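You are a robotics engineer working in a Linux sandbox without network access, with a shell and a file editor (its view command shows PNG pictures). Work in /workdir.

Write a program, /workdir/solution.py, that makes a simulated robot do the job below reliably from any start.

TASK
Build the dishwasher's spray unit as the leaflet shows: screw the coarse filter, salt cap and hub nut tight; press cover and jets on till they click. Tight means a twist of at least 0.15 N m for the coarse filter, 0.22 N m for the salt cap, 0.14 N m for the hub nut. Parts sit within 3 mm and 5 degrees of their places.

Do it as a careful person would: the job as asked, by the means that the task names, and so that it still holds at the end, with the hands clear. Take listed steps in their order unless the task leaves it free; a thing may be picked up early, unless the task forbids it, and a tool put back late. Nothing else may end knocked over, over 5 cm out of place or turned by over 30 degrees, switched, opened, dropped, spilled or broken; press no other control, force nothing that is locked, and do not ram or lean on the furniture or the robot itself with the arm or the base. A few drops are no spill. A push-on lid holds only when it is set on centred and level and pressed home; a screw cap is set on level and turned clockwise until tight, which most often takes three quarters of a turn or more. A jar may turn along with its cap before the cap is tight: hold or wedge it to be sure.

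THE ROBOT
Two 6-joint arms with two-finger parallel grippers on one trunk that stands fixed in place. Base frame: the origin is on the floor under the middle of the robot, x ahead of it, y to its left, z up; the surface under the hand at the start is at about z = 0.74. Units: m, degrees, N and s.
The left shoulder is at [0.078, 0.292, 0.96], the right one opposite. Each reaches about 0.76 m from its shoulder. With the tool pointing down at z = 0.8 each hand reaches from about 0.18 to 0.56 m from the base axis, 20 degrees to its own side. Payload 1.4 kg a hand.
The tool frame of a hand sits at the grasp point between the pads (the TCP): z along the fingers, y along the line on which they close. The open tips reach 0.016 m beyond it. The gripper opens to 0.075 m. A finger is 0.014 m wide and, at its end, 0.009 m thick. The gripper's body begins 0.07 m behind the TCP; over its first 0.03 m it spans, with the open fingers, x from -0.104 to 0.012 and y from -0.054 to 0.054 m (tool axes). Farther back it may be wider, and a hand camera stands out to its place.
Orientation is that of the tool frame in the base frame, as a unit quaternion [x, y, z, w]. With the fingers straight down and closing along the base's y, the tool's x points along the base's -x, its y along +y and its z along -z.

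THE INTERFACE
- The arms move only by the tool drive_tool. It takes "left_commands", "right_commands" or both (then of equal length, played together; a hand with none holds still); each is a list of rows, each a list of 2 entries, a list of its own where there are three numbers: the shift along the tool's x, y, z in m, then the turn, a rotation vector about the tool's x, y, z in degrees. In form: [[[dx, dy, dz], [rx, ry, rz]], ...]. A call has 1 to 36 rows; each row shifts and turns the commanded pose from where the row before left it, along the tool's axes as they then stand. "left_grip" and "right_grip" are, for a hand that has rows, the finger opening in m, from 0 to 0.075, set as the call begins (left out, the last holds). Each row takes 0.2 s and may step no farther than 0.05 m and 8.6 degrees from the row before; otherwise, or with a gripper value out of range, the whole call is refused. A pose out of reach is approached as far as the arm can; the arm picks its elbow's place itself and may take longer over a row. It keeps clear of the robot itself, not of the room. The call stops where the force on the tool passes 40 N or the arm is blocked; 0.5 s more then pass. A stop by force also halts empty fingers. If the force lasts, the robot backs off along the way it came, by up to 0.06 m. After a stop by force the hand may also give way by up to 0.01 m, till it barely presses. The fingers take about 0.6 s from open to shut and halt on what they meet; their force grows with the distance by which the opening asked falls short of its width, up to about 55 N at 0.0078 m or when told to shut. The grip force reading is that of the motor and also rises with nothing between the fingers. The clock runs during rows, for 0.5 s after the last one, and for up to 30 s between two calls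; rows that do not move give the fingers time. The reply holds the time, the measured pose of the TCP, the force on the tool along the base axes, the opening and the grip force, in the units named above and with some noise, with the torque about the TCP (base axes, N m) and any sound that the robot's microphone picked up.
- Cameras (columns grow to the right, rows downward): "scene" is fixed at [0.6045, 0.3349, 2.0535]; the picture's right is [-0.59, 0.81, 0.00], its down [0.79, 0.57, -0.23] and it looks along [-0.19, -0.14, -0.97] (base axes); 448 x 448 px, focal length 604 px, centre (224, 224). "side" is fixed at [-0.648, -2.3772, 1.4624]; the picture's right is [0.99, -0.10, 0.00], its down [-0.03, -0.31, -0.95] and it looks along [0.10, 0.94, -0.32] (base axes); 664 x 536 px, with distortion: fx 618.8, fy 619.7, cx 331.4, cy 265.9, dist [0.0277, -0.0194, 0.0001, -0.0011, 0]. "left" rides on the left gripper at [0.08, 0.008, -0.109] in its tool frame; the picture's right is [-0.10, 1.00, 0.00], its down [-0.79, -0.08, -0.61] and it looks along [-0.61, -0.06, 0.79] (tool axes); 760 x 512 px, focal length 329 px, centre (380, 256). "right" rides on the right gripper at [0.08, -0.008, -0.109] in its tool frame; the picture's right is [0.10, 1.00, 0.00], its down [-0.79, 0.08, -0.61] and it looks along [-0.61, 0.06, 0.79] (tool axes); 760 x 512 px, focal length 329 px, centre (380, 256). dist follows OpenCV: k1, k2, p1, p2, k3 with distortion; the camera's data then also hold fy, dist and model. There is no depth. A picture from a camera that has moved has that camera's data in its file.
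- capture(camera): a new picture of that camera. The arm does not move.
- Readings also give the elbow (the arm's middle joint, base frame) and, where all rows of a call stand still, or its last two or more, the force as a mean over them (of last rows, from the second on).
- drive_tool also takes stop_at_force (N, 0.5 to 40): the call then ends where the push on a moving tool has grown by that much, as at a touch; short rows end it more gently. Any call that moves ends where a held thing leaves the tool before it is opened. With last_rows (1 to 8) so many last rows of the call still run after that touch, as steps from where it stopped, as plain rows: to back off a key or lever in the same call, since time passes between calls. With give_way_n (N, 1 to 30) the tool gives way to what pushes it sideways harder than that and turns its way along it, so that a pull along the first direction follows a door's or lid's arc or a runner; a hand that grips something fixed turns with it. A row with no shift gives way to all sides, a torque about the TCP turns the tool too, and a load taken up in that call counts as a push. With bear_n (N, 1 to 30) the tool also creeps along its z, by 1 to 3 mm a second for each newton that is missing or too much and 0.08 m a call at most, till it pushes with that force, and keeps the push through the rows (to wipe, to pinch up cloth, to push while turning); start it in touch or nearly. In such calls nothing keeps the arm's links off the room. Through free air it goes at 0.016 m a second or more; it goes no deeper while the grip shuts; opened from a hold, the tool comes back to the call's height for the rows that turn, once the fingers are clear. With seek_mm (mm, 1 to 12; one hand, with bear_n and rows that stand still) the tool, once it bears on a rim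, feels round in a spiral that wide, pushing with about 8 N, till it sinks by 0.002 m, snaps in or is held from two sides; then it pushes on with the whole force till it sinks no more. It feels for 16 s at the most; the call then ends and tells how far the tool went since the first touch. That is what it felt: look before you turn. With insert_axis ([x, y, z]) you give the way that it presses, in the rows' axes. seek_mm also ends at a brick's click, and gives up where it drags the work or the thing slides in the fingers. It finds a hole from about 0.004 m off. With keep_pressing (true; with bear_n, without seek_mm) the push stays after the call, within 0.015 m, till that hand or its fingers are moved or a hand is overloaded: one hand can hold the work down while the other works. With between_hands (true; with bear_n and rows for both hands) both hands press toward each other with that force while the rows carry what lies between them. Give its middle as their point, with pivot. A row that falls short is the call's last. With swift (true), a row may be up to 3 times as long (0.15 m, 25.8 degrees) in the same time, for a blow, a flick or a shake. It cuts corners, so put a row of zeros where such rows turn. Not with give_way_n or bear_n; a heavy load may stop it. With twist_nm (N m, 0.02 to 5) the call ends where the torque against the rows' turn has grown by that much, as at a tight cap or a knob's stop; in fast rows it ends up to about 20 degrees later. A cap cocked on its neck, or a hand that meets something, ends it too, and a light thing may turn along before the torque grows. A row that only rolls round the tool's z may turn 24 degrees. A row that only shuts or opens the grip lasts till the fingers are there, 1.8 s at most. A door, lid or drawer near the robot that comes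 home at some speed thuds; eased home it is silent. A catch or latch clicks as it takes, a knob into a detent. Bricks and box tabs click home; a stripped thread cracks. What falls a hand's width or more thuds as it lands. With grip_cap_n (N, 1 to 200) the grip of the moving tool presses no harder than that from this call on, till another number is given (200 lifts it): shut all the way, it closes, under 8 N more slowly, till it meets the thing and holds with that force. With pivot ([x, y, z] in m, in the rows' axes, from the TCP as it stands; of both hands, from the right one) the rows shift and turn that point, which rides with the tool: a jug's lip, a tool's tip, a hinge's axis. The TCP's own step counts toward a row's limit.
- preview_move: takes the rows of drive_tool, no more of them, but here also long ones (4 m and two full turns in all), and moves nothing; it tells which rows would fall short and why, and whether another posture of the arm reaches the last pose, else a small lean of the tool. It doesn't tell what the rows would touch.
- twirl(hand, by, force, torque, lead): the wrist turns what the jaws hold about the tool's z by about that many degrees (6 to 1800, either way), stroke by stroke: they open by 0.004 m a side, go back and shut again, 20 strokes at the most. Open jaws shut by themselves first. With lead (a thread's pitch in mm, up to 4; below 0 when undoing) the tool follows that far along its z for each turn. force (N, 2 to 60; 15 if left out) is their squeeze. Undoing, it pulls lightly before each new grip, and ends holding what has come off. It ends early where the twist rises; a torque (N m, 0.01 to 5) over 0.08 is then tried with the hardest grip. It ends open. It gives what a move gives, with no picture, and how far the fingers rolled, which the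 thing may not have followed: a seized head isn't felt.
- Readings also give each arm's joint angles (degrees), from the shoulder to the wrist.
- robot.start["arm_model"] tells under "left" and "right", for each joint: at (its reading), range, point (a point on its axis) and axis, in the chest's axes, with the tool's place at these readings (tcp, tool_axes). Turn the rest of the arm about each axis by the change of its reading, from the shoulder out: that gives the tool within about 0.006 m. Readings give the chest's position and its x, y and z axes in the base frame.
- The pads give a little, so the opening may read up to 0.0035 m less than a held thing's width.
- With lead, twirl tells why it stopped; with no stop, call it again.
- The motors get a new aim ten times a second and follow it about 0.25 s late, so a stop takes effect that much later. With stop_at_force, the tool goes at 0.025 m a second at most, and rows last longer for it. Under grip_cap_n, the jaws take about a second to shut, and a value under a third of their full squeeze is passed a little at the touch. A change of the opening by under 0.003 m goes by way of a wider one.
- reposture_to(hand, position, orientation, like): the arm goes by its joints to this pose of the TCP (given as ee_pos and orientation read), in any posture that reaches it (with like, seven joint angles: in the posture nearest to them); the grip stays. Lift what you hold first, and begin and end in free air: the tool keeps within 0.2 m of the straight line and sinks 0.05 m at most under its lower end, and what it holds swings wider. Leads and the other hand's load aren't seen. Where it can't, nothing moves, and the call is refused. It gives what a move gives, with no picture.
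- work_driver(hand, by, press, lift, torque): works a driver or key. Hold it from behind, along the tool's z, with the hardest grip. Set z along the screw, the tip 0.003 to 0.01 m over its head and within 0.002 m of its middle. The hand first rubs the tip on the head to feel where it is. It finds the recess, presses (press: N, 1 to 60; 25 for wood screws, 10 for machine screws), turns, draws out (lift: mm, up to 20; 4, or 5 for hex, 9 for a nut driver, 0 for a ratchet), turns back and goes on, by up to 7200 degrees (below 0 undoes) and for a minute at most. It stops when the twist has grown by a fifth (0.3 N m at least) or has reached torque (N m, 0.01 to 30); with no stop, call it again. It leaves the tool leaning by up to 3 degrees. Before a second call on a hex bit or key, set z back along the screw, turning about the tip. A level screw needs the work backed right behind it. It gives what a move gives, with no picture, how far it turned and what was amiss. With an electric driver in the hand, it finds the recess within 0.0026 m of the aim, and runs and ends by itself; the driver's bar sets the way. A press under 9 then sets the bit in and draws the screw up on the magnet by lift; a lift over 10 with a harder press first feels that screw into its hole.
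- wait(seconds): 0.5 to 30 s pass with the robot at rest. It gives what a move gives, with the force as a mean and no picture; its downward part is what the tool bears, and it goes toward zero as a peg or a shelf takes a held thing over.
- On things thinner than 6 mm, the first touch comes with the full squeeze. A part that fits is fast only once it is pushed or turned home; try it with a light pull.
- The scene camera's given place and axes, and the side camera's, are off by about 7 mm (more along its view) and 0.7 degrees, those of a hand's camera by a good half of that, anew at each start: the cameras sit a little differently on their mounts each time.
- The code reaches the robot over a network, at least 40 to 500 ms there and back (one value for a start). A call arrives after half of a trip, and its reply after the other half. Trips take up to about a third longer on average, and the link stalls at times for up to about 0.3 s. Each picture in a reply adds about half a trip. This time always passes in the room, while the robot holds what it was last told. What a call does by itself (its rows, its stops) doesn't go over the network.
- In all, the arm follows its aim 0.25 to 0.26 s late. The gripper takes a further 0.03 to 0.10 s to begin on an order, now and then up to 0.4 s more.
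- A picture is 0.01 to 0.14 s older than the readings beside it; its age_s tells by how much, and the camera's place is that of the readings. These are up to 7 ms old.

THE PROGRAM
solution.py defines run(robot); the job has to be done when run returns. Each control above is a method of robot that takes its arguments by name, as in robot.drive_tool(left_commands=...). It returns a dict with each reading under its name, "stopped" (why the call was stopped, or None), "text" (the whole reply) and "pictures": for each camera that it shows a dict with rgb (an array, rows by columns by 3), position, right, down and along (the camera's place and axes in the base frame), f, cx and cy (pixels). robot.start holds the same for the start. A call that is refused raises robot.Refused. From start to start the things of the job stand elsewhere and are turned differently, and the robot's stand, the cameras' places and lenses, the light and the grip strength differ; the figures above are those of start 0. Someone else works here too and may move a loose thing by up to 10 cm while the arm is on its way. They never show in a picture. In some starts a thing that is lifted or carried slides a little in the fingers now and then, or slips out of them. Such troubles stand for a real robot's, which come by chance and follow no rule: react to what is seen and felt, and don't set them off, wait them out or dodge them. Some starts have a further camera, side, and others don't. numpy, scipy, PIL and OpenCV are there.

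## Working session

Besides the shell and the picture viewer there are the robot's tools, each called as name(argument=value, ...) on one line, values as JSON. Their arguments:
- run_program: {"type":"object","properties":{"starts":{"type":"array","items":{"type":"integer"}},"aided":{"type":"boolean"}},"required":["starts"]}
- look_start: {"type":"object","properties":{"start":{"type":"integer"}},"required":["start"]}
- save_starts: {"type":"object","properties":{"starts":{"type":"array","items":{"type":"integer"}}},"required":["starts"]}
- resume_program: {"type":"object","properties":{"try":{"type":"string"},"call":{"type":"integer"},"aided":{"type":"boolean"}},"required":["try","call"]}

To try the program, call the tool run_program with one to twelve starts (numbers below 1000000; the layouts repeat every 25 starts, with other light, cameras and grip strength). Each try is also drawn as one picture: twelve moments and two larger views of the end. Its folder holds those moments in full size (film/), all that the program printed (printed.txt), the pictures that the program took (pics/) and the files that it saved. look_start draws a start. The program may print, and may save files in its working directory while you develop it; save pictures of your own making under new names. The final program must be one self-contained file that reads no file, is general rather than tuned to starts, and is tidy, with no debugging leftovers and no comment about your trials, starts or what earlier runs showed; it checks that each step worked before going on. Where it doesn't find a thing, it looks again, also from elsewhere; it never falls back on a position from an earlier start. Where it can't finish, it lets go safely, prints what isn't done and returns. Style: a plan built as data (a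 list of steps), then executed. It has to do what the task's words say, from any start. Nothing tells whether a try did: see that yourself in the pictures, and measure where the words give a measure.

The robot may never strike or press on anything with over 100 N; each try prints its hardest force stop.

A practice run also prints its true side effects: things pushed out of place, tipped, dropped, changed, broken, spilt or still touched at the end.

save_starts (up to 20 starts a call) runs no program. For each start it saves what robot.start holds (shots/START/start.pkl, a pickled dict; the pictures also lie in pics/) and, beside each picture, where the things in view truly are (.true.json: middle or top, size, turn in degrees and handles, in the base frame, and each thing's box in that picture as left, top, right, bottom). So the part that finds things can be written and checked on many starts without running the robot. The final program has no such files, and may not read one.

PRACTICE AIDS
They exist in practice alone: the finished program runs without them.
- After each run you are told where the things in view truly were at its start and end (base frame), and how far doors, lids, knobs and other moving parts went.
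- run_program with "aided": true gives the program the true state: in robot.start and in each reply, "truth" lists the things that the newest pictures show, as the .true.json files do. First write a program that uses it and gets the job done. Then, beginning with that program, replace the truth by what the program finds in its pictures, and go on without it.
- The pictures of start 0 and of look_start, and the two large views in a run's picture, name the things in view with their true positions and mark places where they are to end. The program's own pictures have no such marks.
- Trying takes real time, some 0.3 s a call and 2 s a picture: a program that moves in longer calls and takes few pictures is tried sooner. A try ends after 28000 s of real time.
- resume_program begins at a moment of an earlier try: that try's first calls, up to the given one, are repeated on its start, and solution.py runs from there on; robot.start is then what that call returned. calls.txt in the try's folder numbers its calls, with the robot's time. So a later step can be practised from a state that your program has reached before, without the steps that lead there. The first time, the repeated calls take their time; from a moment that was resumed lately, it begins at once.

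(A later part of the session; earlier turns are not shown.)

```bash
cd /workdir; cat src/planner.py src/job.py src/main.py src/devhooks.py
```

```text
# ---------------------------------------------------------------- choosing poses and ways

HOVER = 0.07        # from where a part is looked at before it is gripped
YAWS = pose(rotation=turn(Z, np.arange(0.0, 360, 6)))
TILTS = (0, 7, -7, 11, 14, -14, 18, 21, -21, 25, 29, 34, 39, 43)
SKIM = 0.009        # the height at which a cup is drawn over the bench and the tub's feet
NEVER = 1e3         # the cost of what cannot be done


class Failure(Exception):
    """A step, or an attempt at it, cannot go on."""


class Missing(Failure):
    """A search of the whole bench has not shown a part."""


def attitude(yaw, tilt):
    """The tool pointing down, leaning toward its camera by tilt."""
    return turn(Z, np.asarray(yaw, float)) @ turn(-Y, np.asarray(tilt, float)) @ DOWN


def hold_for(grip, yaw, tilt, roll=0.0):
    """The tool's pose in a part's frame: its fingertips at the grip's height, and their pads across the part's middle."""
    rotation = attitude(0, tilt)
    lowest = min((rotation @ (x, 0, TIP))[2] for x in (-0.007, 0.007))
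    pad = rotation @ (0, 0, TIP - 0.005)
    return pose((*grip.xy, grip.height), turn(Z, float(yaw)) @ turn(X, float(roll))) @ pose((-pad[0], 0, -lowest), rotation)


def gaps(tools, spheres, things, ground=0.0):
    """For each pose of the tool, how far each of its spheres stays from the bench and the things, up to 0.04 m."""
    centres, radii = np.ascontiguousarray(apply(tools, spheres[:, :3]).reshape(-1, 3).T), np.tile(spheres[:, 3], len(tools))
    nearest = np.minimum(centres[2] - ground, radii + 0.04)
    for shape, at in things:
        local = at[:3, :3].T @ centres - (at[:3, 3] @ at[:3, :3])[:, None]
        near = np.maximum(shape.bounds[0, :, None] - local, local - shape.bounds[1, :, None]).max(0) < nearest
        if near.any():
            nearest[near] = np.minimum(nearest[near], shape.distance(local[:, near].T))
    return (nearest - radii).reshape(len(tools), len(spheres))


def strain(arm, tools):
    """The cost of tool poses for the joints: it grows toward their limits and toward a straight elbow."""
    joints = arm.aim(tools)
    slack, elbow = arm.chain.slack(joints), joints[..., 2]
    straight = np.maximum(50 - elbow, 0) / 15 + 1.5 * np.maximum(31 - elbow, 0)
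    return np.where(slack > 1, 4 / np.maximum(slack, 1) + straight + np.abs(joints[..., 5]) / 400, NEVER)


def cost_of(arm, ways, width, things, firm=99):
    """The cost of short ways of the hand, given as (choices, poses along the way, 4, 4). So many first poses must be in reach."""
    spheres = hand_spheres(width)
    costs, room = np.zeros(len(ways)), np.full((len(ways), len(spheres)), 0.04)
    for k, tools in enumerate(np.swapaxes(ways, 0, 1)):
        left = costs < NEVER
        if left.any():
            costs[left] = np.maximum(costs[left], np.minimum(strain(arm, tools[left]), NEVER if k < firm else 25))
            left = costs < NEVER
            room[left] = np.minimum(room[left], gaps(tools[left], spheres, things))
            costs[room.min(1) < -0.002] = NEVER
    tightest = room[:, spheres[:, 2] < -0.015].min(1)
    costs += 15 * (room.min(1) < -0.0005) + 12 * np.clip(1 - tightest / 0.007, 0, 2) ** 2
    return costs + np.sum(np.clip(1 - room / 0.012, 0, 2) ** 3, 1)


def screened(camera, kind, at, things):
    """The share of a part's outline that the things hide from a camera."""
    local, _, seen = kind.shape.outline(apply(inverse(at), camera[:3, 3]))
    return hidden(camera[:3, 3], apply(at, local[seen][::3]), things).mean()


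def pick_costs(arm, kind, places, grip, hold, things):
    """The cost of gripping a part at each of these places, coming along the fingers with the part in view."""
    tools = places @ hold
    ways = [tools, shifted(tools, 0.02 * Z)] + [tools @ pose(-back * Z) for back in (0.015, 0.04, HOVER)]
    costs = cost_of(arm, np.stack(ways, 1), grip.opening, things, 3)
    for k in np.flatnonzero(costs < min(costs.min() + 3, NEVER)):
        costs[k] += 3 * screened(ways[-1][k] @ arm.mount(), kind, places[k], things[:1])
    return costs


def place_costs(arm, places, grip, hold, rise, things, swing=0):
    """The cost of bringing a held part down on each of these places from that height, turning it and letting it go."""
    ways = [shifted(places @ hold, up * Z) for up in np.linspace(0, rise, 3)]
    ways += [places @ pose(rotation=turn(Z, -angle)) @ hold for angle in np.linspace(0, swing, int(np.ceil(abs(swing) / 33)) + 1)[1:]]
    return cost_of(arm, np.stack(ways, 1), grip.opening, things)


def route(arm, goal, spheres, things, pace):
    """Joints that lead up, across and down to a pose, clear of the things and above any that may have been moved."""
    start, ways = arm.tool, []
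    allowed = min(0.012, gaps(np.array([start, goal]), spheres, things).min()) - 0.003
    ground = 0.05 if np.linalg.norm(difference(goal, start) * (1, 1, 0, 0.1, 0.1, 0.1)) > 0.03 else -1
    for height in np.arange(min(start[2, 3], goal[2, 3]), 0.36, 0.025):
        above, beyond = (shifted(T, max(0, height - T[2, 3]) * Z) for T in (start, goal))
        legs = arm.line(start, above, pace), arm.line(beyond, goal, pace)
        for via in [], [pose(beyond[:3, 3], above[:3, :3])], [pose(above[:3, 3], beyond[:3, :3])]:
            stops = [above, *via, beyond]
            across = np.vstack([arm.sweep(a, b, pace) for a, b in zip(stops, stops[1:])])
            path = np.vstack([legs[0], across, legs[1]])
            needed = gaps(arm.true(path), spheres, things).min() - allowed
            wished = gaps(arm.true(across), spheres, things, ground).min() - 0.02 if ground > 0 else 0
            if min(needed, wished) >= 0:
                return path
            ways.append((3 * min(needed, 0) + min(wished, 0) - 0.02 * height, needed, path))
    _, needed, path = max(ways, key=lambda way: way[0])
    if needed < -0.012:
        raise Failure("no free way for the " + arm.hand + " hand")
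    return path


def sidestep(arm, hand, load, things):
    """The level shift after which a part that was just gripped can rise freely, as from under the tub's edge."""
    shifts = np.array([0 * X] + [far * turn(Z, angle) @ X for far in (0.008, 0.016, 0.03, 0.045) for angle in range(0, 360, 30)])
    costs = []
    for shift in shifts:
        along = gaps(shifted(arm.tool, np.linspace(0, 1, 4)[:, None] * shift + 0.003 * Z), np.vstack([hand, load]), things, -1).min(1)
        rising = shifted(arm.tool, shift + np.arange(0.012, 0.1, 0.012)[:, None] * Z)
        room = gaps(rising, np.vstack([hand, load]), things, -1).min()
        costs.append(np.linalg.norm(shift) + 6 * max(0, 0.006 - room) + 6 * max(0, min(along[0], 0.004) - along.min())
                     + 0.1 * (not arm.reaches(rising[0])))
    return shifts[np.argmin(costs)]


def viewpoints(arm, cells, things):
    """Poses from which a hand can look over the bench, and which cells each of them shows well."""
    x, y, yaw, tilt = (g.ravel() for g in np.meshgrid(np.arange(-0.15, 0.25, 0.06), np.arange(-0.35, 0.36, 0.07), np.arange(0, 360, 30), (0, 15, 30)))
    tools = pose(np.c_[x, y, np.full(len(x), 0.17)], attitude(yaw, tilt))
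    tools = tools[arm.chain.slack(arm.aim(tools)) > 5]
    tools = tools[gaps(tools, hand_spheres(OPEN), things).min(1) > 0.025]
    return tools, np.array([in_view(tool @ arm.mount(), cells, things) for tool in tools])


def in_view(camera, cells, things):
    """Which cells a hand's camera sees steeply, from near by and clear of its fingers."""
    local = apply(inverse(camera), cells)
    across, down = (local[:, :2] / np.maximum(local[:, 2:], 0.01)).T
    far = np.linalg.norm(local, axis=1)
    shown = (np.abs(across) < 1.0) & (-0.7 < down) & (down < -0.12) & (far < 0.45) & (camera[2, 3] > 0.68 * far)
    shown[shown] = ~hidden(camera[:3, 3], cells[shown], things, 0.004)
    return shown


# ---------------------------------------------------------------- looking

class Workplace:
    """The two arms, what they know of themselves and of the bench, and their moves through free air."""

    def __init__(self, robot):
        self.robot, self.arms = robot, [Arm(robot, hand) for hand in ("left", "right")]
        self.calibration = Calibration(self.arms)
        self.scene = Scene(inverse(self.calibration.tub))
        self.cells = np.stack(np.meshgrid(*(np.arange(a + 0.05, b - 0.02, 0.015) for a, b in zip(*AREA)), 0.008), -1).reshape(-1, 3)
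        self.views, self.busy = {}, self.arms[0]

    def other(self, arm):
        return self.arms[arm.side > 0]

    def obstacles(self, arm):
        return self.scene.things() + [(HAND, self.other(arm).tool)]

    def load(self, arm):
        """The spheres of what the hand holds, in the tool's frame."""
        if arm.part is None:
            return np.zeros((0, 4))
        return np.c_[apply(inverse(arm.hold), arm.part.kind.spheres[:, :3]), arm.part.kind.spheres[:, 3]]

    def travel(self, arm, goal, width=OPEN):
        """Brings a hand to a pose in free air. The other one makes room, unless it holds something."""
        if self.other(arm).part is None:
            self.park(self.other(arm))
        arm.parked, self.busy = False, arm
        self.fly(arm, goal, width)

    def park(self, arm):
        if not arm.parked:
            goals = inverse(self.calibration.tub) @ pose([(0.24, arm.side * y, 1.03) for y in (0.365, 0.33, 0.295, 0.26)], attitude(arm.side * 20, 0))
            self.fly(arm, goals[np.argmax(np.minimum(gaps(goals, hand_spheres(OPEN), self.scene.fixed).min(1), 0.015))], OPEN)
            arm.parked = True

    def fly(self, arm, goal, width):
        spheres = np.vstack([hand_spheres(arm.width if arm.part else width), self.load(arm)])
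        path = route(arm, goal, spheres, self.obstacles(arm), 0.03 if arm.part else 0.04)
        if arm.follow(path, None if arm.part else width):
            raise Failure(f"the {arm.hand} hand was stopped on its way: {arm.reply['stopped']}")
        arm.settle(goal, 0.003, 2)

    def picture(self, arm, shot, joints=None):
        return Picture(shot, arm.true(arm.joints if joints is None else joints) @ arm.mount(), arm.mount(), arm.width)

    def look(self, arm):
        """Takes a picture and learns from the fingers and the tub in it how the arm truly stands."""
        shot, calibration = arm.capture(), self.calibration
        if arm.width > OPEN - 0.003:
            picture = Picture(shot, arm.mount(), arm.mount(), arm.width)
            if calibration.seen(arm, False):
                fit = picture.fit(fingers_shape(arm.width), pose(), spread(2, 0.3), reach=4, masked=False)
            else:
                fit = find_fingers(picture, arm.width, np.arange(-0.012, 0.013, 0.002))
            if fit.good(0.7):
                calibration.add(arm, picture.camera, fit, False)
                if calibration.seen(arm, False) == 1:
                    calibration.solve()
        picture, known = self.picture(arm, shot), calibration.seen(arm, True)
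        others = self.scene.things()[3:] + ([(arm.part.kind.shape, arm.tool @ inverse(arm.hold))] if arm.part else [])
        doubt = spread(12, 3) if known < 3 else spread(4, 0.8)
        fit = picture.fit(TUB, pose(), doubt, others, reach=(45, 25, 20, 10)[min(known, 3)])
        fit = picture.fit(TUB, pose(), doubt, others, reach=4, guess=fit.pose)
        if not known and not fit.good(0.86, 150):
            fit = find_tub(picture)
        note("look", arm.hand, "tub %.2f %d" % (fit.share, fit.count), mm(fit.pose))
        if fit.good(0.84, 70):
            calibration.add(arm, picture.camera, fit, True)
            calibration.solve()
            self.scene.fixed[3] = TRUNK, inverse(calibration.tub)
        return shot

    def facing(self, arm, target, distance, yaws, part=None):
        """A free pose in reach from which the hand's camera looks down on a point, and on a part there, if there is one."""
        rotations = attitude(*(g.ravel() for g in np.meshgrid(yaws, (0, 10, 20, 30, 40))))
        tools = pose(target - distance * rotations[:, :, 2], rotations)
        costs = strain(arm, tools) - 10 * unit((tools @ arm.mount())[:, :3, 3] - target)[:, 2]
        costs += NEVER * (gaps(tools, hand_spheres(OPEN), self.scene.things()).min(1) < 0.025)
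        for k in np.flatnonzero(costs < NEVER / 2) if part else ():
            costs[k] += 30 * screened(tools[k] @ arm.mount(), part.kind, part.pose, self.scene.things(part))
        return tools[np.argmin(costs)] if costs.min() < NEVER / 2 else None

    def calibrate(self):
        """Finds the tub, and has each hand look at it from several sides."""
        for arm in self.arms:
            if arm.tool[2, 3] < 0.25:
                arm.go(shifted(arm.tool, (0.26 - arm.tool[2, 3]) * Z), 0.03)
            self.look(arm)
        for y in 0, -0.2, 0.2, -0.1, 0.1:
            if not any(self.calibration.seen(arm, True) for arm in self.arms):
                arm = self.arms[y <= 0]
                self.travel(arm, self.facing(arm, np.array([0, y, 0.06]), 0.22, range(0, 360, 15)))
                self.look(arm)
        shots, target = [], np.array([0, -0.02, 0.08])
        for arm in self.arms:
            for k, (yaw, distance) in enumerate(((-60, 0.15), (60, 0.15), (0, 0.11), (-30, 0.18), (30, 0.18), (0, 0.2))):
                goal = self.facing(arm, target, distance, [yaw + angle_about(Z, X, target - apply(arm.stand, arm.chain.points[0]))])
                if goal is not None and (k < 3 or self.calibration.seen(arm, True) < 3):
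                    self.travel(arm, goal)
                    shots.append((arm, self.look(arm), arm.joints))
            if self.calibration.seen(arm, True) < 2:
                raise Failure(f"the {arm.hand} hand's camera does not find the tub")
        return [self.picture(*shot) for shot in shots]

    def survey(self, wanted, pictures=()):
        """Looks over the bench, each time where most is still unseen, till the wanted parts are all found."""
        solid = self.scene.fixed[:1] + self.scene.fixed[3:]
        for arm in self.arms:
            if arm not in self.views:
                self.views[arm] = viewpoints(arm, self.cells, self.scene.fixed)
        unseen, used = np.ones(len(self.cells)), {arm: np.zeros(len(self.views[arm][0]), bool) for arm in self.arms}
        for picture in pictures:
            self.scene.update(picture)
            unseen[in_view(picture.camera, self.cells, solid)] *= 0.2
        for _ in range(24):
            if all(part.pose is not None for part in wanted):
                return
            gains = {arm: (self.views[arm][1] @ unseen) * ~used[arm] * (0.6 if arm.parked else 1) for arm in self.arms}
            arm = max(self.arms, key=lambda arm: gains[arm].max())
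            best = np.argmax(gains[arm])
            used[arm][best] = True
            unseen[self.views[arm][1][best]] *= 0.1
            self.travel(arm, self.views[arm][0][best])
            self.scene.update(self.picture(arm, self.look(arm)))
            note("survey", arm.hand, [part.kind.name for part in wanted if part.pose is None])


def run(robot):
    job, open_steps = Job(robot), list(PLAN)
    try:
        job.survey(job.scene.parts, job.calibrate())
        while open_steps:
            job.do(open_steps[0])
            del open_steps[0]
        print("The spray unit is built.")
    except (Failure, robot.Refused) as trouble:
        print(f"Gave up at '{open_steps[0]}': {trouble}.")
        print("Not done:", ", ".join(str(step) for step in open_steps if step.part or step is PLAN[-1]))
    job.withdraw()


# ---------------------------------------------------------------- development only
import os, pickle, time
np.set_printoptions(precision=2, suppress=True, linewidth=200)
_dev = {"calls": 0, "out": None, "t": 0}
def note(*a):
    if _dev["out"] is None: _dev["out"] = open("notes.txt", "w")
    _dev["out"].write(f"[{_dev['calls']} {_dev['t']:.0f}s] " + " ".join(map(str, a)) + "\n"); _dev["out"].flush()
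def mm(T, B=None):
    return np.round(difference(T, pose() if B is None else B) * ([1000] * 3 + [57.3] * 3), 1)
class Counting:
    def __init__(self, robot, start): self._r, self.start, self.Refused = robot, start, robot.Refused
    def __getattr__(self, name):
        def call(**k):
            _dev["calls"] += 1
            r = getattr(self._r, name)(**k); _dev["t"] = r.get("time_s", _dev["t"]); _dev["last"] = r
            if r.get("stopped") and "as much as" not in r["stopped"] and "amount asked" not in r["stopped"]: note("STOP", r["stopped"])
            return r
        return call
def checkpoint(w, tag):
    st = dict(start=w.robot.start, calls=_dev["calls"], tag=tag, place=w.calibration.place, parts=[{k: v for k, v in vars(p).items() if k != "kind"} for p in w.scene.parts],
              arms=[dict(errors=a.errors, leaning=a.leaning, mount_offsets=a.mount_offsets, hold=a.hold, parked=a.parked, grip=vars(a.grip) if hasattr(a,"grip") else None) for a in w.arms],
              held=[w.scene.parts.index(a.part) if a.part else None for a in w.arms], sightings=[w.calibration.sightings[a] for a in w.arms])
    st["start"] = {k: ({n: {q: u for q, u in p.items() if q != "rgb"} for n, p in v.items()} if k == "pictures" else v) for k, v in st["start"].items()}
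    pickle.dump(st, open(f"state_{_dev['calls']:04d}.pkl", "wb")); note("checkpoint", tag)
def begin(robot, cls):
    """-> workplace, tag of the checkpoint resumed from (None for a fresh start)"""
    if robot.start["time_s"] < 0.01: return cls(Counting(robot, robot.start)), None
    st = pickle.load(open(open("/workdir/tmp/resume.txt").read().strip(), "rb")); _dev["calls"] = st["calls"]
    w = cls(Counting(robot, st["start"])); w.calibration.place = st["place"]; w.scene.fixed[3] = TRUNK, inverse(w.calibration.tub)
    for p, d in zip(w.scene.parts, st["parts"]): vars(p).update(d)
    for a, d, h, s in zip(w.arms, st["arms"], st["held"], st["sightings"]):
        vars(a).update(d); a.grip = d.get("grip") and Grip(**d["grip"]); a.calibrate(a.errors, w.calibration.tub); a.part = None if h is None else w.scene.parts[h]; w.calibration.sightings[a] = s
    r = w.robot.wait(seconds=0.5)
    for a in w.arms: a.read(r)
    return w, st["tag"]
def snap(name, picture, items, z=2, box=(180, 60, 580, 380)):
    im = cv2.resize(np.clip(picture.rgb[:, :, ::-1], 0, 255).astype('uint8'), None, fx=z, fy=z, interpolation=cv2.INTER_CUBIC)
    for k, (shape, at) in enumerate(items):
        for u in picture.edges(shape, at, [o for o in items if o[1] is not at])[2]: cv2.circle(im, np.int32(((u + .5) * z - .5) * 16), 12, [(0, 255, 0), (255, 0, 255), (0, 255, 255)][k % 3], -1, cv2.LINE_AA, 4)
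    cv2.imwrite(f"v{_dev['calls']:04d}_{name}.jpg", im[box[1] * z:box[3] * z, box[0] * z:box[2] * z], [1, 90])
def said(r):
    return [l[:150] for l in r["text"].splitlines() if not l.startswith(("left", "right", "chest", "time_s", "head pan"))]
_look = Workplace.look
def _logged(self, arm, *a, **k):
    shot = _look(self, arm, *a, **k)
    pickle.dump(dict(shot={n: v for n, v in shot.items() if n != "rgb"}, camera=arm.tool @ arm.mount(), mount=arm.mount(), width=arm.width, tub=self.calibration.tub, hand=arm.hand, errors=[a.errors for a in self.arms], placed=[(MOUNTS.index(s), self.scene.parts.index(p)) for s, p in self.placed.items() if p in self.scene.parts], sum=int(shot["rgb"].sum()),
                     poses=[p.pose for p in self.scene.parts], loose=[p.loose for p in self.scene.parts], held=self.scene.parts.index(arm.part) if arm.part else None, hold=arm.hold), open(f"look_{_dev['calls']:04d}.pkl", "wb"))
    return shot
Workplace.look = _logged
```

```bash
cd /workdir; cat src/skills.py
```

```text
# ---------------------------------------------------------------- choosing how to carry a part

@dataclass
class Carry:
    """One arm takes a part from where it lies (turned as in source) to a target, holding it so."""
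    cost: float
    arm: Arm
    grip: Grip
    hold: np.ndarray
    bite: np.ndarray = None   # how the fingers first meet the part
    swing: float = 0          # by how much the hand can turn it at the target
    source: np.ndarray = None
    target: np.ndarray = None


NO_CARRY = Carry(NEVER, None, None, None)


def holds(arms, grips, tilts, swings=(0,), stiffness=0.0):
    """All ways to hold a part, the plainest first."""
    found = [Carry(max(abs(tilt) / 5, stiffness * tilt ** 2) + grip.risk + (swings[0] - swing) / 40,
                   arm, grip, hold_for(grip, yaw, tilt), hold_for(grip, yaw, tilt, grip.roll), swing)
             for grip in grips for tilt in tilts for yaw in grip.yaws or (0,) for swing in swings for arm in arms]
    return sorted(found, key=lambda carry: carry.cost)


def taking(carry, part, things):
    """The carry with the best way to pick the part up from among the other things."""
    sources = part.pose[None] if carry.grip.yaws else part.pose @ YAWS
    costs = pick_costs(carry.arm, part.kind, sources, carry.grip, carry.bite, things + [(part.kind.shape, part.pose)])
    for tool in part.shunned:
        costs += 8 * (np.linalg.norm(difference(sources @ carry.bite, tool) * np.repeat((20, 3), 3), axis=1) < 1)
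    return replace(carry, cost=carry.cost + costs.min(), source=sources[costs.argmin()])


def leaving(carry, targets, rise, things):
    """The carry with the best of these places to bring the part down on."""
    costs = place_costs(carry.arm, targets, carry.grip, carry.hold, rise, things, carry.swing)
    return replace(carry, cost=carry.cost + costs.min(), target=targets[costs.argmin()])


def cheapest(carries, complete, count=1, most=NEVER):
    """The cheapest possible ones of some carries, given in the order of their own cost, once each is completed."""
    found = []
    for carry in carries:
        if carry.cost > (found[count - 1].cost if len(found) >= count else most):
            break
        found = sorted(found + [done for done in [complete(carry)] if done.cost < most], key=lambda done: done.cost)
    return found[:count]


def ease_of(arms, part, things):
    """The cost of the best way to pick a part up at all."""
    return (cheapest(holds(arms, part.kind.fetch_grips, TILTS), lambda carry: taking(carry, part, things)) or [NO_CARRY])[0].cost


def fetches_of(arms, part, things):
    """The best ways to pick a part up with each hand at each tilt, since a tilted hand reaches farther."""
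    groups = [holds([arm], part.kind.fetch_grips, (tilt,)) for arm in arms for tilt in TILTS]
    found = [cheapest(group, lambda carry: taking(carry, part, things), 3 if part.kind.period else 1, 90) for group in groups]
    return sorted(sum(found, []), key=lambda carry: carry.cost)


def relay(part, fetches, mounts, things, later):
    """The best of the fetches, with a free place on the bench from which one of the mounts can take the part among the later things."""
    nearest = BENCH_EDGE + min(part.kind.radius, 0.03) + 0.012
    spots = pose(np.stack(np.meshgrid(np.arange(nearest, 0.26, 0.02), np.arange(-0.36, 0.37, 0.02), 0), -1).reshape(-1, 3))
    places = spots[:, None] @ YAWS[::2 if part.kind.radius > 0.05 else 3]
    room = np.array([gaps(turns, part.kind.spheres, things, -1).min(1) for turns in np.swapaxes(places, 0, 1)[:None if part.kind.radius > 0.05 else 1]]).T
    places, room = places[room.max(1) > 0.007], room[room.max(1) > 0.007]
    crowding = 5 * (1 - room / 0.04) + 1500 * np.maximum(0.012 - room, 0) + NEVER * (room < 0.007)
    best = NO_CARRY
    varied = {(mount.arm, round(heading(mount.hold)) % 360, mount.hold[2, 2] > -0.9): mount for mount in reversed(mounts)}
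    mounts = [(mount, strain(mount.arm, places @ mount.hold)) for mount in sorted(varied.values(), key=lambda mount: mount.cost) if len(places)]
    for fetch, (mount, strains) in product(fetches, mounts):
        def total(leave, take, crowding):
            leave, take = (costs.reshape(len(crowding), -1) for costs in (leave, take))
            return fetch.cost + mount.cost + crowding + leave + (take if mount.grip.yaws else take.min(1, keepdims=True))
        if fetch.cost + mount.cost > best.cost - 2:
            continue
        bounds = total(strain(fetch.arm, places @ fetch.hold), strains, crowding).min(1)
        for rows in np.array_split(np.argsort(bounds), len(bounds) // 8 + 1):
            if bounds[rows[0]] > best.cost - 4:
                break
            near = places[rows].reshape(-1, 4, 4)
            costs = total(place_costs(fetch.arm, near, fetch.grip, fetch.hold, 0.04, things),
                          pick_costs(mount.arm, part.kind, near, mount.grip, mount.hold, later), crowding[rows])
            if costs.min() < best.cost:
                best = replace(fetch, cost=costs.min(), target=near[costs.argmin()])
    return best


def choose(arms, part, mounts, things, fresh):
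    """How to bring a part to one of the mounts, or else to a place from where that is easier. Also whether it is the former."""
    if not mounts:
        raise Failure("no hand can reach its place")
    direct = (cheapest(mounts, lambda carry: taking(carry, part, things)) or [NO_CARRY])[0]
    if direct.cost < mounts[0].cost + 8:
        return direct, True
    fetches = fetches_of(arms, part, things)
    fetch = relay(part, fetches, mounts, things, things)
    if fresh and fetches and fetches[0].cost > 6 and min(direct.cost, fetch.cost) > mounts[0].cost + fetches[0].cost + 14:
        nearer = relay(part, fetches, holds(arms, part.kind.grips[:1], (0,)), things, things)
        fetch = nearer if nearer.cost + 10 < fetch.cost else fetch
    if min(direct.cost, fetch.cost) >= NEVER:
        raise Failure("no hand can bring it to its place")
    return (direct, True) if direct.cost < fetch.cost + 4 else (fetch, False)


def trailing(path, part):
    """Where a part stands after a cup has drawn it along these points."""
    return pose((path[-1] - (CUP_BORE - part.kind.radius) * unit(path[-1] - path[-2])) * (1, 1, 0))


def rakings(arms, cup, part, things, later):
    """The ways to set a cup over a part and draw it out to where a hand can take it. Their targets are the cup's whole path."""
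    play = CUP_BORE - part.kind.radius
    rim = np.c_[cup.kind.shape.edges[::3, :3] + SKIM * Z, np.zeros(len(cup.kind.shape.edges[::3]))]
    body = np.vstack([rim, (0, 0, 0.004, part.kind.radius)])
    ways = turned(YAWS[:, :3, :3], X)

    def room(points):
        clear = gaps(pose(points.reshape(-1, 3)), body, things, -1).min(1)
        return np.minimum(clear, points.reshape(-1, 3)[:, 0] - BENCH_EDGE - 0.012).reshape(points.shape[:-1])

    grid = np.stack(np.meshgrid(*[np.arange(-0.026, 0.0261, 0.001)] * 2, 0), -1).reshape(-1, 3)
    drops, starts = part.pose[:3, 3] + np.array([unit(grid) * np.minimum(np.linalg.norm(grid, axis=1), play - 0.0015)[:, None], grid])
    first = np.minimum(np.minimum(room(drops), room(starts)), 0.006) - 0.03 * np.linalg.norm(grid, axis=1)
    drops, starts, first = (values[np.argsort(-first)[:600:3]] for values in (drops, starts, first))
    bends = starts[:, None, None] + ways[::5, None] * np.arange(0.015, 0.26, 0.015)[:, None]
    least = np.minimum(np.minimum.accumulate(np.array([room(points) for points in bends]), 2), first[:, None, None])
    way, length = np.nonzero(least.max(0) > 0.001)
    start = least.argmax(0)[way, length]
    ends = bends[start, way, length][:, None, None] + ways[::5, None] * np.array([[0.025], [0.05]])
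    then = np.minimum(np.minimum.accumulate(room(ends), 2), least[start, way, length][:, None, None])
    bend, ends = np.nonzero(then > 0.001)[0], ends[then > 0.001]
    paths = np.stack([drops[start][bend], starts[start][bend], bends[start, way, length][bend], ends], 1)
    costs = 20 * np.linalg.norm(np.diff(paths, axis=1), axis=2).sum(1) - 600 * then[then > 0.001] - 100 * room(ends)
    tried = []
    for path in paths[np.argsort(costs)]:
        end = trailing(path, part)
        if len(tried) < 90 and all(np.linalg.norm(end[:3, 3] - other) > 0.015 for other in tried):
            tried.append(end[:3, 3])
            if cheapest(holds(arms, part.kind.grips, (0, -7, 14, -14, 21, 34)), lambda carry: taking(carry, Part(part.kind, end), later), most=10):
                stops = np.array([*path, path[0] + 0.11 * Z, path[0] + 0.05 * Z, *np.linspace(path[1], path[2], 4)[1:3]]) + SKIM * Z
                places = pose(stops, YAWS[::2, None, :3, :3])

                def along(carry):
                    costs = cost_of(carry.arm, places @ carry.hold, carry.grip.opening, things)
                    return replace(carry, cost=carry.cost + costs.min(), target=places[costs.argmin(), :4])
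                found = cheapest(holds(arms, cup.kind.grips, TILTS), along, 8, most=20)
                if found:
                    return found
    return []


# ---------------------------------------------------------------- gripping and setting down

SQUEEZE = 35   # N


class Hands(Workplace):
    """Gripping, carrying and setting down."""

    def hover(self, part, carry):
        """Brings the hand to just before a part, as wide open as there is room for."""
        tool = part.pose @ carry.bite @ pose(-HOVER * Z)
        roomy = gaps(tool[None], hand_spheres(OPEN), self.scene.things()).min() > 0.008
        self.travel(carry.arm, tool, OPEN if roomy else carry.grip.opening)

    def locate(self, part, carry):
        """Looks at a loose part and its neighbours from near by, and leaves the hand before it."""
        arm, view, before = carry.arm, None, part.pose
        if screened(part.pose @ carry.bite @ pose(-HOVER * Z) @ arm.mount(), part.kind, part.pose, self.scene.things(part)) > 0.25:
            view = self.facing(arm, part.pose[:3, 3], 0.13, range(0, 360, 15), part)
        self.hover(part, carry) if view is None else self.travel(arm, view)
        picture = self.picture(arm, self.look(arm))
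        part.pose = self.scene.recognise(picture, part, before, 0.25)[0]
        if part.pose is None or np.linalg.norm(part.pose[:3, 3] - before[:3, 3]) > 0.008:
            self.scene.update(picture)
            raise Failure("it is not where it was")
        note("located", part.kind.name, mm(part.pose, before))
        snap("at", picture, [(part.kind.shape, part.pose)], 1, (130, 30, 630, 380))
        if view is not None:
            self.hover(part, carry)

    def close_on(self, part, carry):
        """Goes down along the fingers and grips a part."""
        arm, grip, goal = carry.arm, carry.grip, part.pose @ carry.bite
        above = (part.kind.face - grip.height + 0.006) / -goal[2, 2]
        for back, pace, force, tolerance in (0.05, 0.012, 20, 0.0015), (above, 0.012, 15, 0.001), (0, 0.005, 10, 0.0006):
            if not arm.approach(goal @ pose(-back * Z), pace, force, tolerance, grip.opening) and back < 0.05:
                note("blocked", back, mm(arm.tool, goal), mm(arm.tool), arm.force)
                raise Failure("the fingers met something beside it")
        note("down", mm(arm.tool, goal))
        arm.grip = grip
        arm.call([STILL], 0, grip_cap_n=SQUEEZE)
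        note("shut", arm.width, arm.reply[arm.hand + "_gripper_force"], mm(arm.tool, goal))
        if not arm.gripping:
            arm.call([STILL], grip.opening)
            raise Failure("the fingers did not close on it")
        off = apply(inverse(arm.tool), apply(part.pose, (*grip.xy, grip.height)))[1]
        arm.part, arm.hold = part, carry.hold @ inverse(goal) @ arm.tool @ pose(off * Y)

    def pick(self, part, carry):
        arm, part.pose = carry.arm, carry.source
        note("=====", part.kind.name, "%.1f" % carry.cost, arm.hand, carry.grip, "tilt %.0f" % np.degrees(np.arccos(-carry.hold[2, 2])), carry.swing, mm(carry.source), np.round(carry.target[..., :3, 3] * 1000))
        part.shunned += (part.pose @ carry.bite,)
        self.locate(part, carry)
        self.close_on(part, carry)
        part.pose, part.loose, part.shunned = None, False, ()
        shift = sidestep(arm, hand_spheres(arm.width), self.load(arm), self.scene.things())
        if shift.any():
            arm.go(shifted(arm.tool, shift + 0.003 * Z), 0.006, stop_at_force=12)
        arm.go(shifted(arm.tool, 0.03 * Z), 0.008)
        note("lifted", arm.width, shift, said(arm.reply))
        self.check_grip(arm)

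    def check_grip(self, arm):
        if not arm.gripping:
            raise Failure("it slipped from the fingers")

    def check_hold(self, arm):
        """Looks where the part sits in the fingers, also if it has slid. Returns the picture."""
        self.check_grip(arm)
        kind, picture = arm.part.kind, self.picture(arm, self.look(arm))
        near, far = (picture.fit(kind.shape, arm.held, reframed(spread(shift, turns), arm.tool[:3, :3]), reach=reach) for shift, turns, reach in (
            ((2, 0.6, 0.8), (0.5, 1, 1 * bool(kind.period)), 10), ((4, 1, 4), (1.5, 5, 3 * bool(kind.period)), 22)))
        fit = far if far.count > 1.15 * near.count + 2 else near
        note("in hand %.2f %d / %.2f %d" % (near.share, near.count, far.share, far.count), *(mm(inverse(arm.tool) @ f.pose, inverse(arm.hold)) for f in (near, far)))
        if fit.good(0.55):
            arm.hold = inverse(fit.pose) @ arm.tool
        snap("held", picture, [(kind.shape, arm.held)], 1, (130, 30, 630, 380))
        return picture

    def release(self, arm):
        """Opens the fingers and draws them back."""
        arm.relax()
        arm.call([STILL], arm.grip.opening)
        arm.part = None
        arm.go(arm.tool @ pose(-0.02 * Z), 0.008)
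        arm.go(shifted(arm.tool, 0.03 * Z), 0.015)

    def lay_aside(self, arm, target):
        part = arm.part
        self.travel(arm, shifted(target, 0.03 * Z) @ arm.hold)
        self.check_hold(arm)
        arm.go(shifted(target, 0.008 * Z) @ arm.hold, stop_at_force=12)
        arm.push(arm.held[2, 3], 6)
        note("aside", said(arm.reply), mm(arm.held, target))
        self.check_grip(arm)
        part.pose, part.loose = pose(arm.held[:3, 3] * (1, 1, 0), turn(Z, heading(arm.held))), True
        self.release(arm)

    def put_down(self, arm):
        """Lays the held part on any free place of the bench."""
        things = self.scene.things()
        for drop in 0, 0.003, 0.008:
            carry = Carry(0, arm, arm.grip, shifted(arm.hold, drop * Z))
            spot = relay(arm.part, [carry], [carry], things, things).target
            if spot is not None:
                return self.lay_aside(arm, spot)
        raise Failure("there is no free place for it")

    def fetch(self, part, uses):
        """Takes a part in hand for one of the carries that uses() lists, by way of other places on the bench if need be."""
        for moves in range(4):
            carry, direct = choose(self.arms, part, uses(), self.scene.things(part), not moves)
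            self.pick(part, carry)
            if direct:
                return carry
            self.lay_aside(carry.arm, carry.target)
        raise Failure("no hand can bring it to its place")

    def rake(self, cup, part, uses):
        """Sets the cup over a part that the fingers cannot get at, draws it out and puts the cup back."""
        carry = self.fetch(cup, uses)
        arm, path = carry.arm, carry.target[:, :3, 3]
        self.travel(arm, shifted(carry.target[0], 0.11 * Z) @ arm.hold)
        self.check_hold(arm)
        points = [path[0] + 0.06 * Z, path[0] + 0.015 * Z, path[0], *np.linspace(path[1], path[2], int(np.linalg.norm(path[2] - path[1]) / 0.03) + 2), path[3]]
        for point in points:
            goal = pose(point, carry.target[0, :3, :3]) @ arm.hold
            there = arm.approach(goal, 0.005, 10, 0.001)
            note("rake", there, np.round(point * 1000), mm(arm.tool, goal), arm.force)
            self.check_grip(arm)
            if not there:
                raise Failure("the cup is held up")
        part.pose = trailing(path, part)
        arm.go(shifted(arm.tool, -0.004 * unit(path[3] - path[2])))
        arm.go(shifted(arm.tool, 0.03 * Z), 0.006)
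        self.put_down(arm)
```

```bash
cd /workdir; cat src/mount.py
```

```text
# ---------------------------------------------------------------- the plan

@dataclass(frozen=True)
class Step:
    """A part goes on a base, at a point of it. The heights are those of the part's foot in the base's frame."""
    action: str          # lay, press or screw a part; or make_room, or align
    part: str = ""
    xy: tuple = (0, 0)
    clear: float = 0.0   # above this nothing is in its way
    entry: float = 0.0   # here it meets the close fit
    seat: float = 0.0    # here it is home
    slack: float = 0.0   # it is surely in the fit when it is no higher than this over its seat
    yaws: tuple = ()
    torque: float = 0.0
    pitch: float = 0.0
    base: str = "tub"

    def __str__(self):
        return f"{self.action.replace('_', ' ')} {self.part or self.base}"


PLAN = [
    Step("lay", "drain valve", DRAIN, FLOOR, FLOOR, 0.041, 0.006),
    Step("press", "pump cover", DRAIN, 0.063, 0.063, 0.055, 0.006),
    Step("lay", "mesh plate", (0, 0.050), POST_TOP, SHOULDER, DECK, 0.0035, yaws=(-90,)),
    Step("make_room", base="on the bench"),
    Step("lay", "fine filter", SUMP, 0.079, 0.079, 0.020, 0.012),
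    Step("screw", "coarse filter", SUMP, 0.086, 0.086, 0.0455, 0.007, torque=0.15, pitch=0.004),
    Step("lay", "salt seal", NECK, NECK_TOP, NECK_TOP, DECK, 0.008),
    Step("screw", "salt cap", NECK, NECK_TOP, NECK_TOP, 0.080, 0.011, torque=0.22, pitch=0.003),
    Step("lay", "bearing washer", (0, 0), POST_TOP, POST_TOP, SHOULDER, 0.010),
    Step("lay", "spray arm", (0, 0), POST_TOP, POST_TOP, 0.104, 0.008, yaws=(90, -90)),
    Step("screw", "hub nut", (0, 0), POST_TOP, POST_TOP, 0.120, 0.013, torque=0.14, pitch=0.002),
    Step("align", base="spray arm"),
    *(Step("press", jet, (end * peg, 0), PEG_TOP, PEG_TOP, BLADE_TOP, 0.003, base="spray arm")
      for jet, peg, ends in zip(("orange jet", "white jet"), PEGS, ((1, -1), (-1, 1))) for end in ends),
    Step("align", base="spray arm")]
MOUNTS = [step for step in PLAN if step.part]


# ---------------------------------------------------------------- mounting

class Job(Hands):
    """Carries out the steps of the plan."""

    def __init__(self, robot):
        super().__init__(robot)
        self.placed = {}   # the part that sits in each step's fit

    def base(self, step):
        """The shape and pose of what a step's part goes on."""
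        if step.base == "tub":
            return TUB, pose()
        earlier = next(other for other in MOUNTS if other.part == step.base)
        return KINDS[step.base].shape, self.placed[earlier].pose if earlier in self.placed else self.seats(earlier)[0]

    def seats(self, step):
        turns = pose(rotation=turn(Z, np.array(step.yaws, float))) if step.yaws else YAWS
        return self.base(step)[1] @ pose((*step.xy, step.seat)) @ turns

    def around(self, step, part):
        """The things that will stand around a part when its step has come."""
        earlier = [other for other in MOUNTS[:MOUNTS.index(step)] if other.part != step.part and other not in self.placed]
        gone = [other for before in earlier for other in self.scene.named(before.part)]
        return self.scene.things(part, *gone) + [(KINDS[other.part].shape, self.seats(other)[0]) for other in earlier]

    def mounts(self, step, part, seats=None, helper=NO_CARRY):
        """The ways in which a hand can hold a part to mount it, the best first; the helper is what the other hand does meanwhile."""
        seats, things = shifted(self.seats(step) if seats is None else seats, 0.003 * Z), self.around(step, part)
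        things += [(HAND, helper.source @ helper.hold)] if helper.arm else []
        swings = (0,) if not step.pitch else (195,) if part.kind.period else (195, 150, 110, 70)
        carries = holds([arm for arm in self.arms if arm is not helper.arm], [grip for grip in part.kind.grips if grip.mounts],
                        (0, 10, 20) if step.pitch else (0, 10, -10, 20, 34, 43), swings, 1 / 55)
        return cheapest(carries, lambda carry: leaving(carry, seats, step.clear - step.seat + 0.012, things), 40)

    def steadying(self, step, arm):
        """The best way for a hand to hold the spray arm at the end opposite a step's peg."""
        grips = [Grip(width, 0.003, ACROSS, (-np.sign(step.xy[0]) * x, 0), risk=risk) for x, width, risk in ((0.13, 0.027, 0), (0.105, 0.0315, 2))]
        things = self.scene.things(self.scene.blade) + [(Shape(tubes=[(*self.seats(step)[0, :2, 3], 0, 0.09, 0.19, 0.5)]), pose())]
        return (cheapest(holds([arm], grips, TILTS), lambda carry: taking(carry, self.scene.blade, things)) or [NO_CARRY])[0]

    def pair(self, step, part):
        """The spray arm spins and rocks under a jet unless it is held. Turns it to where one hand can do that, and returns how."""
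        now, least, best = heading(self.scene.blade.pose), NEVER, (0, NO_CARRY)
        for change, arm in product((0, 180, 90, -90, 45, -45, 135, -135), self.arms):
            if least > 14 * bool(change):
                self.spin(now + change)
                helper = self.steadying(step, arm)
                cost = 8 * bool(change) + helper.cost + (self.mounts(step, part, helper=helper) or [NO_CARRY])[0].cost
                least, best = (cost, (change, helper)) if cost < least else (least, best)
        self.spin(now)
        note("pair", "%.1f" % least, best[0], best[1].arm and best[1].arm.hand)
        if best[0]:
            self.turn_blade(now + best[0], 360, 8)
        return best[1]

    def steady(self, step, arm):
        """Takes hold of the spray arm for a jet."""
        for _ in range(3):
            carry, before = self.steadying(step, arm), heading(self.scene.blade.pose)
            if carry.arm:
                self.hover(self.scene.blade, carry)
                seen = self.refit(self.picture(arm, self.look(arm)), step, self.obstacles(arm))
                if seen is not None and abs(wrap(heading(self.scene.blade.pose) - before)) < 6:
                    return self.close_on(self.scene.blade, carry)
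        raise Failure("the spray arm cannot be held")

    def spin(self, degrees):
        """Notes that the spray arm, with the jets on it, now points that way."""
        change = pose(rotation=turn(Z, degrees - heading(self.scene.blade.pose)))
        for step, part in self.placed.items():
            if "spray arm" in (step.part, step.base):
                part.pose = change @ part.pose

    def make_room(self, _):
        """Moves each part now that would be hard to take by the time of its step."""
        cup = self.scene.named(CUP)[0]
        self.survey([part for part in self.scene.parts if part.loose])
        for step in {step.part: step for step in MOUNTS if step not in self.placed}.values():
            for part in (part for part in self.scene.named(step.part) if part.pose is not None):
                later = self.around(step, part)
                then = ease_of(self.arms, part, later)
                now = ease_of(self.arms, part, self.scene.things(part)) if then > 12 else then

                def uses():
                    return rakings(self.arms, cup, part, self.scene.things(part, cup), self.around(step, part))
                if now > 22 and part.kind.radius < 0.02 and cup.pose is not None and uses():
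                    self.rake(cup, part, uses)
                elif now < then - 4:
                    fetch = relay(part, fetches_of(self.arms, part, self.scene.things(part)), self.mounts(step, part), self.scene.things(part), later)
                    if fetch.arm:
                        self.pick(part, fetch)
                        self.lay_aside(fetch.arm, fetch.target)

    def refit(self, picture, step, others):
        """The pose of a step's base as this picture shows it, or None. Keeps track of the spray arm, which spins freely."""
        shape, at = self.base(step)
        doubt, others = spread(1, (0.3, 0.3, 0.2 if shape is TUB else 2)), [thing for thing in others if thing[0] is not shape]
        fit = picture.fit(shape, at, doubt, others, reach=4)
        if shape is not TUB and not fit.good(0.75, 40):
            starts = at @ pose(rotation=turn(Z, np.arange(-90, 90, 1.5)))
            start = max(starts, key=lambda at: picture.sweep(shape, at, 3, others)[0] * min(len(picture.edges(shape, at, others)[0]), 80))
            fit = picture.fit(shape, start, doubt, others, reach=4)
        note("base %.2f %d" % (fit.share, fit.count), mm(fit.pose, at))
        if not fit.good(0.7, 40):
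            return at if shape is TUB else None
        if shape is not TUB:
            self.spin(heading(fit.pose))
        return fit.pose

    def present(self, arm, step, spot, helper):
        """Brings the held part to just over a spot of its base, by what the camera shows of both. Returns its seat."""
        for _ in range(3):
            over = shifted(self.base(step)[1] @ spot, (step.clear - step.seat + 0.012) * Z)
            self.travel(arm, over @ arm.hold)
            if helper and not helper.part:
                self.steady(step, helper)
            picture = self.check_hold(arm)
            base = self.refit(picture, step, self.obstacles(arm) + [(arm.part.kind.shape, arm.held)])
            if base is not None and np.linalg.norm((base @ spot - arm.held)[:2, 3]) < 0.012:
                break
        else:
            raise Failure("its place is not to be seen")
        snap("over", picture, [(arm.part.kind.shape, arm.held), (self.base(step)[0], base)], 1, (130, 30, 630, 380))
        seat = base @ spot
        for height, tolerance in (step.clear, 0.002), (step.entry, 0.0004):
            arm.approach(shifted(seat, (height - step.seat + 0.0025) * Z) @ arm.hold, 0.005, 8, tolerance)
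        note("presented", mm(arm.held, seat))
        return seat

    def feel(self, arm, goal):
        """Bears lightly toward a pose a little way down, and circles till the hand sinks to it. Returns whether it has."""
        arm.go(goal, 0.003)
        for radius in 0.001, 0.0015, 0.002, 0.003, None:
            short = arm.tool[2, 3] - goal[2, 3]
            note("felt", radius, mm(arm.tool, goal), arm.force)
            if short < 0.0025 or not radius:
                return short < 0.0025
            circle = turned(turn(Z, np.arange(0, 721, 45.0)), radius * X)
            arm.follow(arm.aim(shifted(goal, np.vstack([circle, 0 * X]) + short * Z)))

    def lower(self, arm, step, seat):
        """Lowers the held part into its fit. Returns whether it went in."""
        def gap():
            return arm.held[2, 3] - seat[2, 3]
        depth = step.entry - step.seat
        if depth > step.slack + 0.005 and not self.feel(arm, shifted(seat, (depth - 0.006) * Z) @ arm.hold):
            return False
        for force in 8, 12, 12, 12:
            before = gap()
            arm.push(max(before, 0), force)
            note("lowered", force, said(arm.reply), mm(arm.held, seat), arm.force)
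            self.check_grip(arm)
            if gap() < (0.002 if step.action == "lay" else step.slack) or before - gap() < 0.001 and gap() < step.slack:
                return True
            if before - gap() < 0.001 and not self.feel(arm, shifted(seat, (gap() - 0.006) * Z) @ arm.hold):
                break
        return gap() < step.slack

    def press(self, arm):
        """Presses the held part on till it clicks."""
        for force in 15, 20, 25, 30:
            if not clicked(arm.sounds):
                arm.push(0.004, force)
                note("pressed", force, said(arm.reply), arm.force)
        return clicked(arm.sounds)

    def stroke(self, arm, degrees, pace, bear=0.0, **options):
        """Turns the held part clockwise, with the command that much lower. Returns how far, and whether it was stopped."""
        before, angles = heading(arm.tool), np.linspace(0, degrees, int(abs(degrees) / pace) + 2)[1:]
        tools = pose(arm.held[:3, 3], turn(Z, -angles)) @ pose(-arm.held[:3, 3]) @ arm.tool
        stopped = arm.follow(arm.aim(shifted(tools, -np.minimum(0.002 * np.arange(1, len(angles) + 1), bear)[:, None] * Z)), **options)
        self.check_grip(arm)
        return (before - heading(arm.tool) + 20) % 360 - 20, bool(stopped)

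    def regrip(self, arm, degrees, foot):
        """Lets go of a part on its thread and takes it again with the hand turned back."""
        arm.relax()
        held, lift = pose(foot, turn(Z, heading(arm.held))), 0.016 * bool(arm.part.kind.period) * Z
        arm.call([STILL], arm.grip.opening)
        ways = shifted(held, lift) @ pose(rotation=turn(Z, degrees * eased(degrees, 8)[:, 0])) @ arm.hold
        arm.go(shifted(held, lift) @ arm.hold, 0.008)
        arm.follow(arm.aim(ways))
        if lift.any():
            arm.settle(ways[-1], 0.001, 4)
            arm.go(shifted(ways[-1], -lift), 0.005, stop_at_force=8)
        arm.settle(shifted(ways[-1], -lift), 0.001, 4)
        arm.call([STILL], 0)
        self.check_grip(arm)

    def screw(self, arm, step, seat, swing):
        """Runs the held part down its thread in long strokes, and goes on in small steps till the twist is well over the one asked."""
        period, rise = arm.part.kind.period, np.clip(arm.held[2, 3] - seat[2, 3], 0, step.slack)
        done, total, snug, twists = 0.0, 0.0, False, []
        arm.call([STILL], 0, grip_cap_n=200)
        for _ in range(150):
            if done > swing - 12:
                self.regrip(arm, period or done, seat[:3, 3] + max(0.001, rise - step.pitch * total / 360) * Z)
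                done -= period or done
                note("regripped", arm.width, mm(arm.held, seat))
            if snug:
                went = self.stroke(arm, 2, 1.1)[0]
                twists.append(arm.twist)
                snug = len(twists) < 4 or max(twists[-2:]) > 0.13
            else:
                went, snug = self.stroke(arm, swing - done, 6, 0.005, twist_nm=0.12)
                snug, twists = snug or arm.twist > 0.2, []
            done, total = done + went, total + went
            note("turned %.0f" % total, snug, mm(arm.held, seat)[:3], arm.force, arm.reply[arm.hand + "_moment"], arm.sounds)
            if len(twists) > 1 and min(twists[-2:]) > step.torque + 0.17:
                return
            if total > 360 * (step.slack / step.pitch + 1):
                break
        raise Failure("it does not get tight")

    def sighted(self, picture, step, part):
        """Where a picture shows a part that was put in its fit, or None."""
        seat = inverse(self.base(step)[1]) @ part.pose
        base = self.refit(picture, step, self.obstacles(self.busy))
        if base is None:
            return None
        doubt = spread((2, 2, 4 if step.pitch else 2), (1, 1, 3 * bool(part.kind.period)))
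        fit = picture.fit(part.kind.shape, base @ seat, doubt, self.scene.things(part), reach=12 if step.pitch else 6)
        note("mounted %.2f %d" % (fit.share, fit.count), mm(fit.pose, base @ seat))
        snap("done", picture, [(part.kind.shape, fit.pose), (self.base(step)[0], base)], 1, (130, 30, 630, 380))
        return self.base(step)[1] @ inverse(base) @ fit.pose if fit.good(0.45) else None

    def inspect(self, step):
        """Whether a step's part sits home, and where it is. If it shows from none of three sides, it is taken for lost."""
        arm, part, last = self.busy, self.placed[step], None
        for yaws in None, range(0, 360, 15), range(-60, 61, 15):
            view = yaws and self.facing(arm, part.pose[:3, 3], 0.1 if yaws.start else 0.13, yaws, part)
            if view is not None:
                self.travel(arm, view)
            found = self.sighted(self.picture(arm, self.look(arm)), step, part)
            if found is not None and found[2, 3] < part.pose[2, 3] + 0.004:
                return True, found
            last = last if found is None else found
        if last is None:
            part.pose, part.loose = None, True
            del self.placed[step]
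            raise Failure("it has not stayed in its place")
        return False, last

    def take(self, step):
        """Fetches a part for a step. Returns the carry, and the hand that is to help, if any."""
        parts = [part for part in self.scene.named(step.part) if part.loose]
        self.survey(parts)
        parts = [part for part in parts if part.pose is not None]
        if not parts:
            raise Missing("it is nowhere to be seen")
        part = min(parts, key=lambda part: np.linalg.norm(part.pose[:3, 3] - self.seats(step)[0, :3, 3]))
        helper = NO_CARRY if step.base == "tub" else self.pair(step, part)
        return self.fetch(part, lambda: self.mounts(step, part, helper=helper)), helper.arm

    def retake(self, step, found):
        """Grips a part again that was found partly in its fit. Returns the carry."""
        part = self.placed[step]
        seat, xy = part.pose, (part.pose if step.pitch else found)[:2, 3]
        carries = self.mounts(step, part, pose(seat[None, :3, 3], turn(Z, heading(found))) if part.kind.period else None)
        if not carries:
            raise Failure("no hand can take it again")
        part.pose = pose((*xy, found[2, 3]), carries[0].target[:3, :3])
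        try:
            self.hover(part, carries[0])
            self.close_on(part, carries[0])
        finally:
            part.pose = seat
        return carries[0]

    def insert(self, step, carry, helper=None):
        """Lowers the held part into its fit, and presses it home if it is to click. Returns its seat."""
        arm, spot = carry.arm, inverse(self.base(step)[1]) @ shifted(carry.target, -0.003 * Z)
        for _ in range(4):
            depth = self.base(step)[1][2, 3] + step.clear - arm.held[2, 3]
            if depth > -0.01 and np.linalg.norm((self.base(step)[1] @ spot - arm.held)[:2, 3]) < 0.015:
                arm.go(shifted(arm.tool, (depth + 0.016) * Z), 0.005)
            seat = self.present(arm, step, spot, helper)
            arm.sounds.clear()
            if self.lower(arm, step, seat) and (step.action != "press" or self.press(arm)):
                self.placed[step], arm.part.pose = arm.part, pose(apply(self.base(step)[1], (*step.xy, step.seat)), turn(Z, heading(seat)))
                return seat
        raise Failure("it does not go home")

    def mount(self, step):
        """Puts a step's part in its place, or goes on with one that is partly there."""
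        if step not in self.placed:
            carry, helper = self.take(step)
            seat = self.insert(step, carry, helper)
        else:
            home, found = self.inspect(step)
            if home and not step.pitch:
                return
            carry, seat = self.retake(step, found), self.placed[step].pose
            if not step.pitch:
                self.placed.pop(step).pose = None
                self.insert(step, carry)
        try:
            if step.pitch:
                self.screw(carry.arm, step, seat, carry.swing)
        finally:
            if step.pitch:
                self.placed[step].pose[:3, :3] = turn(Z, heading(carry.arm.held))
            for arm in carry.arm, self.other(carry.arm):
                if arm.part:
                    self.release(arm)
        self.busy = carry.arm
        if not self.inspect(step)[0]:
            raise Failure("it does not sit home")

    def turn_blade(self, goal, period, tolerance):
        """Turns the spray arm on its post, by its hub, till it points that way."""
        blade = self.scene.blade
        for _ in range(8):
            before, things = heading(blade.pose), self.scene.things(blade)
            swing = np.clip(wrap(before - goal, period), -95, 95)
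            carries = cheapest(holds(self.arms, blade.kind.grips[:1], (0, 10, 20), (swing,)), lambda carry: leaving(carry, blade.pose[None], 0.05, things))
            if not carries:
                break
            arm = carries[0].arm
            self.hover(blade, carries[0])
            if self.refit(self.picture(arm, self.look(arm)), PLAN[-1], self.scene.things()) is None:
                continue
            error = wrap(heading(blade.pose) - goal, period)
            note("align", error)
            if abs(error) < tolerance:
                return
            if abs(wrap(heading(blade.pose) - before)) < 10:
                swing += wrap(heading(blade.pose) - before)
                self.close_on(blade, carries[0])
                self.stroke(arm, swing, 3)
                arm.settle(pose(blade.pose[:3, 3], turn(Z, heading(blade.pose) - swing)) @ arm.hold, 0.0005, 4)
                self.spin(heading(arm.held))
                self.release(arm)
        raise Failure("the spray arm cannot be turned")

    def align(self, _):
        self.turn_blade(90, 180, 1.5)

    def recover(self, arm):
        """Frees a hand after a mishap."""
        arm.relax()
        part = arm.part
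        if part in self.placed.values():
            self.release(arm)
        elif part and arm.gripping:
            arm.go(shifted(arm.tool, 0.06 * Z), 0.008, stop_at_force=15)
            self.put_down(arm)
        elif part:
            part.pose, part.loose, arm.part = None, True, None
        if arm.tool[2, 3] < 0.15:
            arm.go(arm.tool @ pose(-0.04 * Z), 0.01, stop_at_force=15)

    def do(self, step):
        """Carries out a step, and tries again after a mishap."""
        patience = 7
        while patience > 0:
            try:
                for arm in self.arms if patience < 7 else ():
                    self.recover(arm)
                return self.mount(step) if step.part else getattr(self, step.action)(step)
            except Failure as failure:
                note("FAILURE", step, failure)
                patience -= 3 if isinstance(failure, Missing) else 1
                if patience <= 0 and step.action != "make_room":
                    raise

    def withdraw(self):
        """Sets down whatever the hands still hold and takes them clear of the work."""
        for action, arm in product((self.recover, self.park), self.arms):
            try:
                action(arm)
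            except (Failure, self.robot.Refused) as trouble:
                print(f"The {arm.hand} hand could not withdraw: {trouble}.")


def clicked(sounds):
    """Whether the last thing heard of a catch was that it took."""
    return [sound for sound in sounds if sound in ("snap", "click", "pop")][-1:] in (["snap"], ["click"])
```

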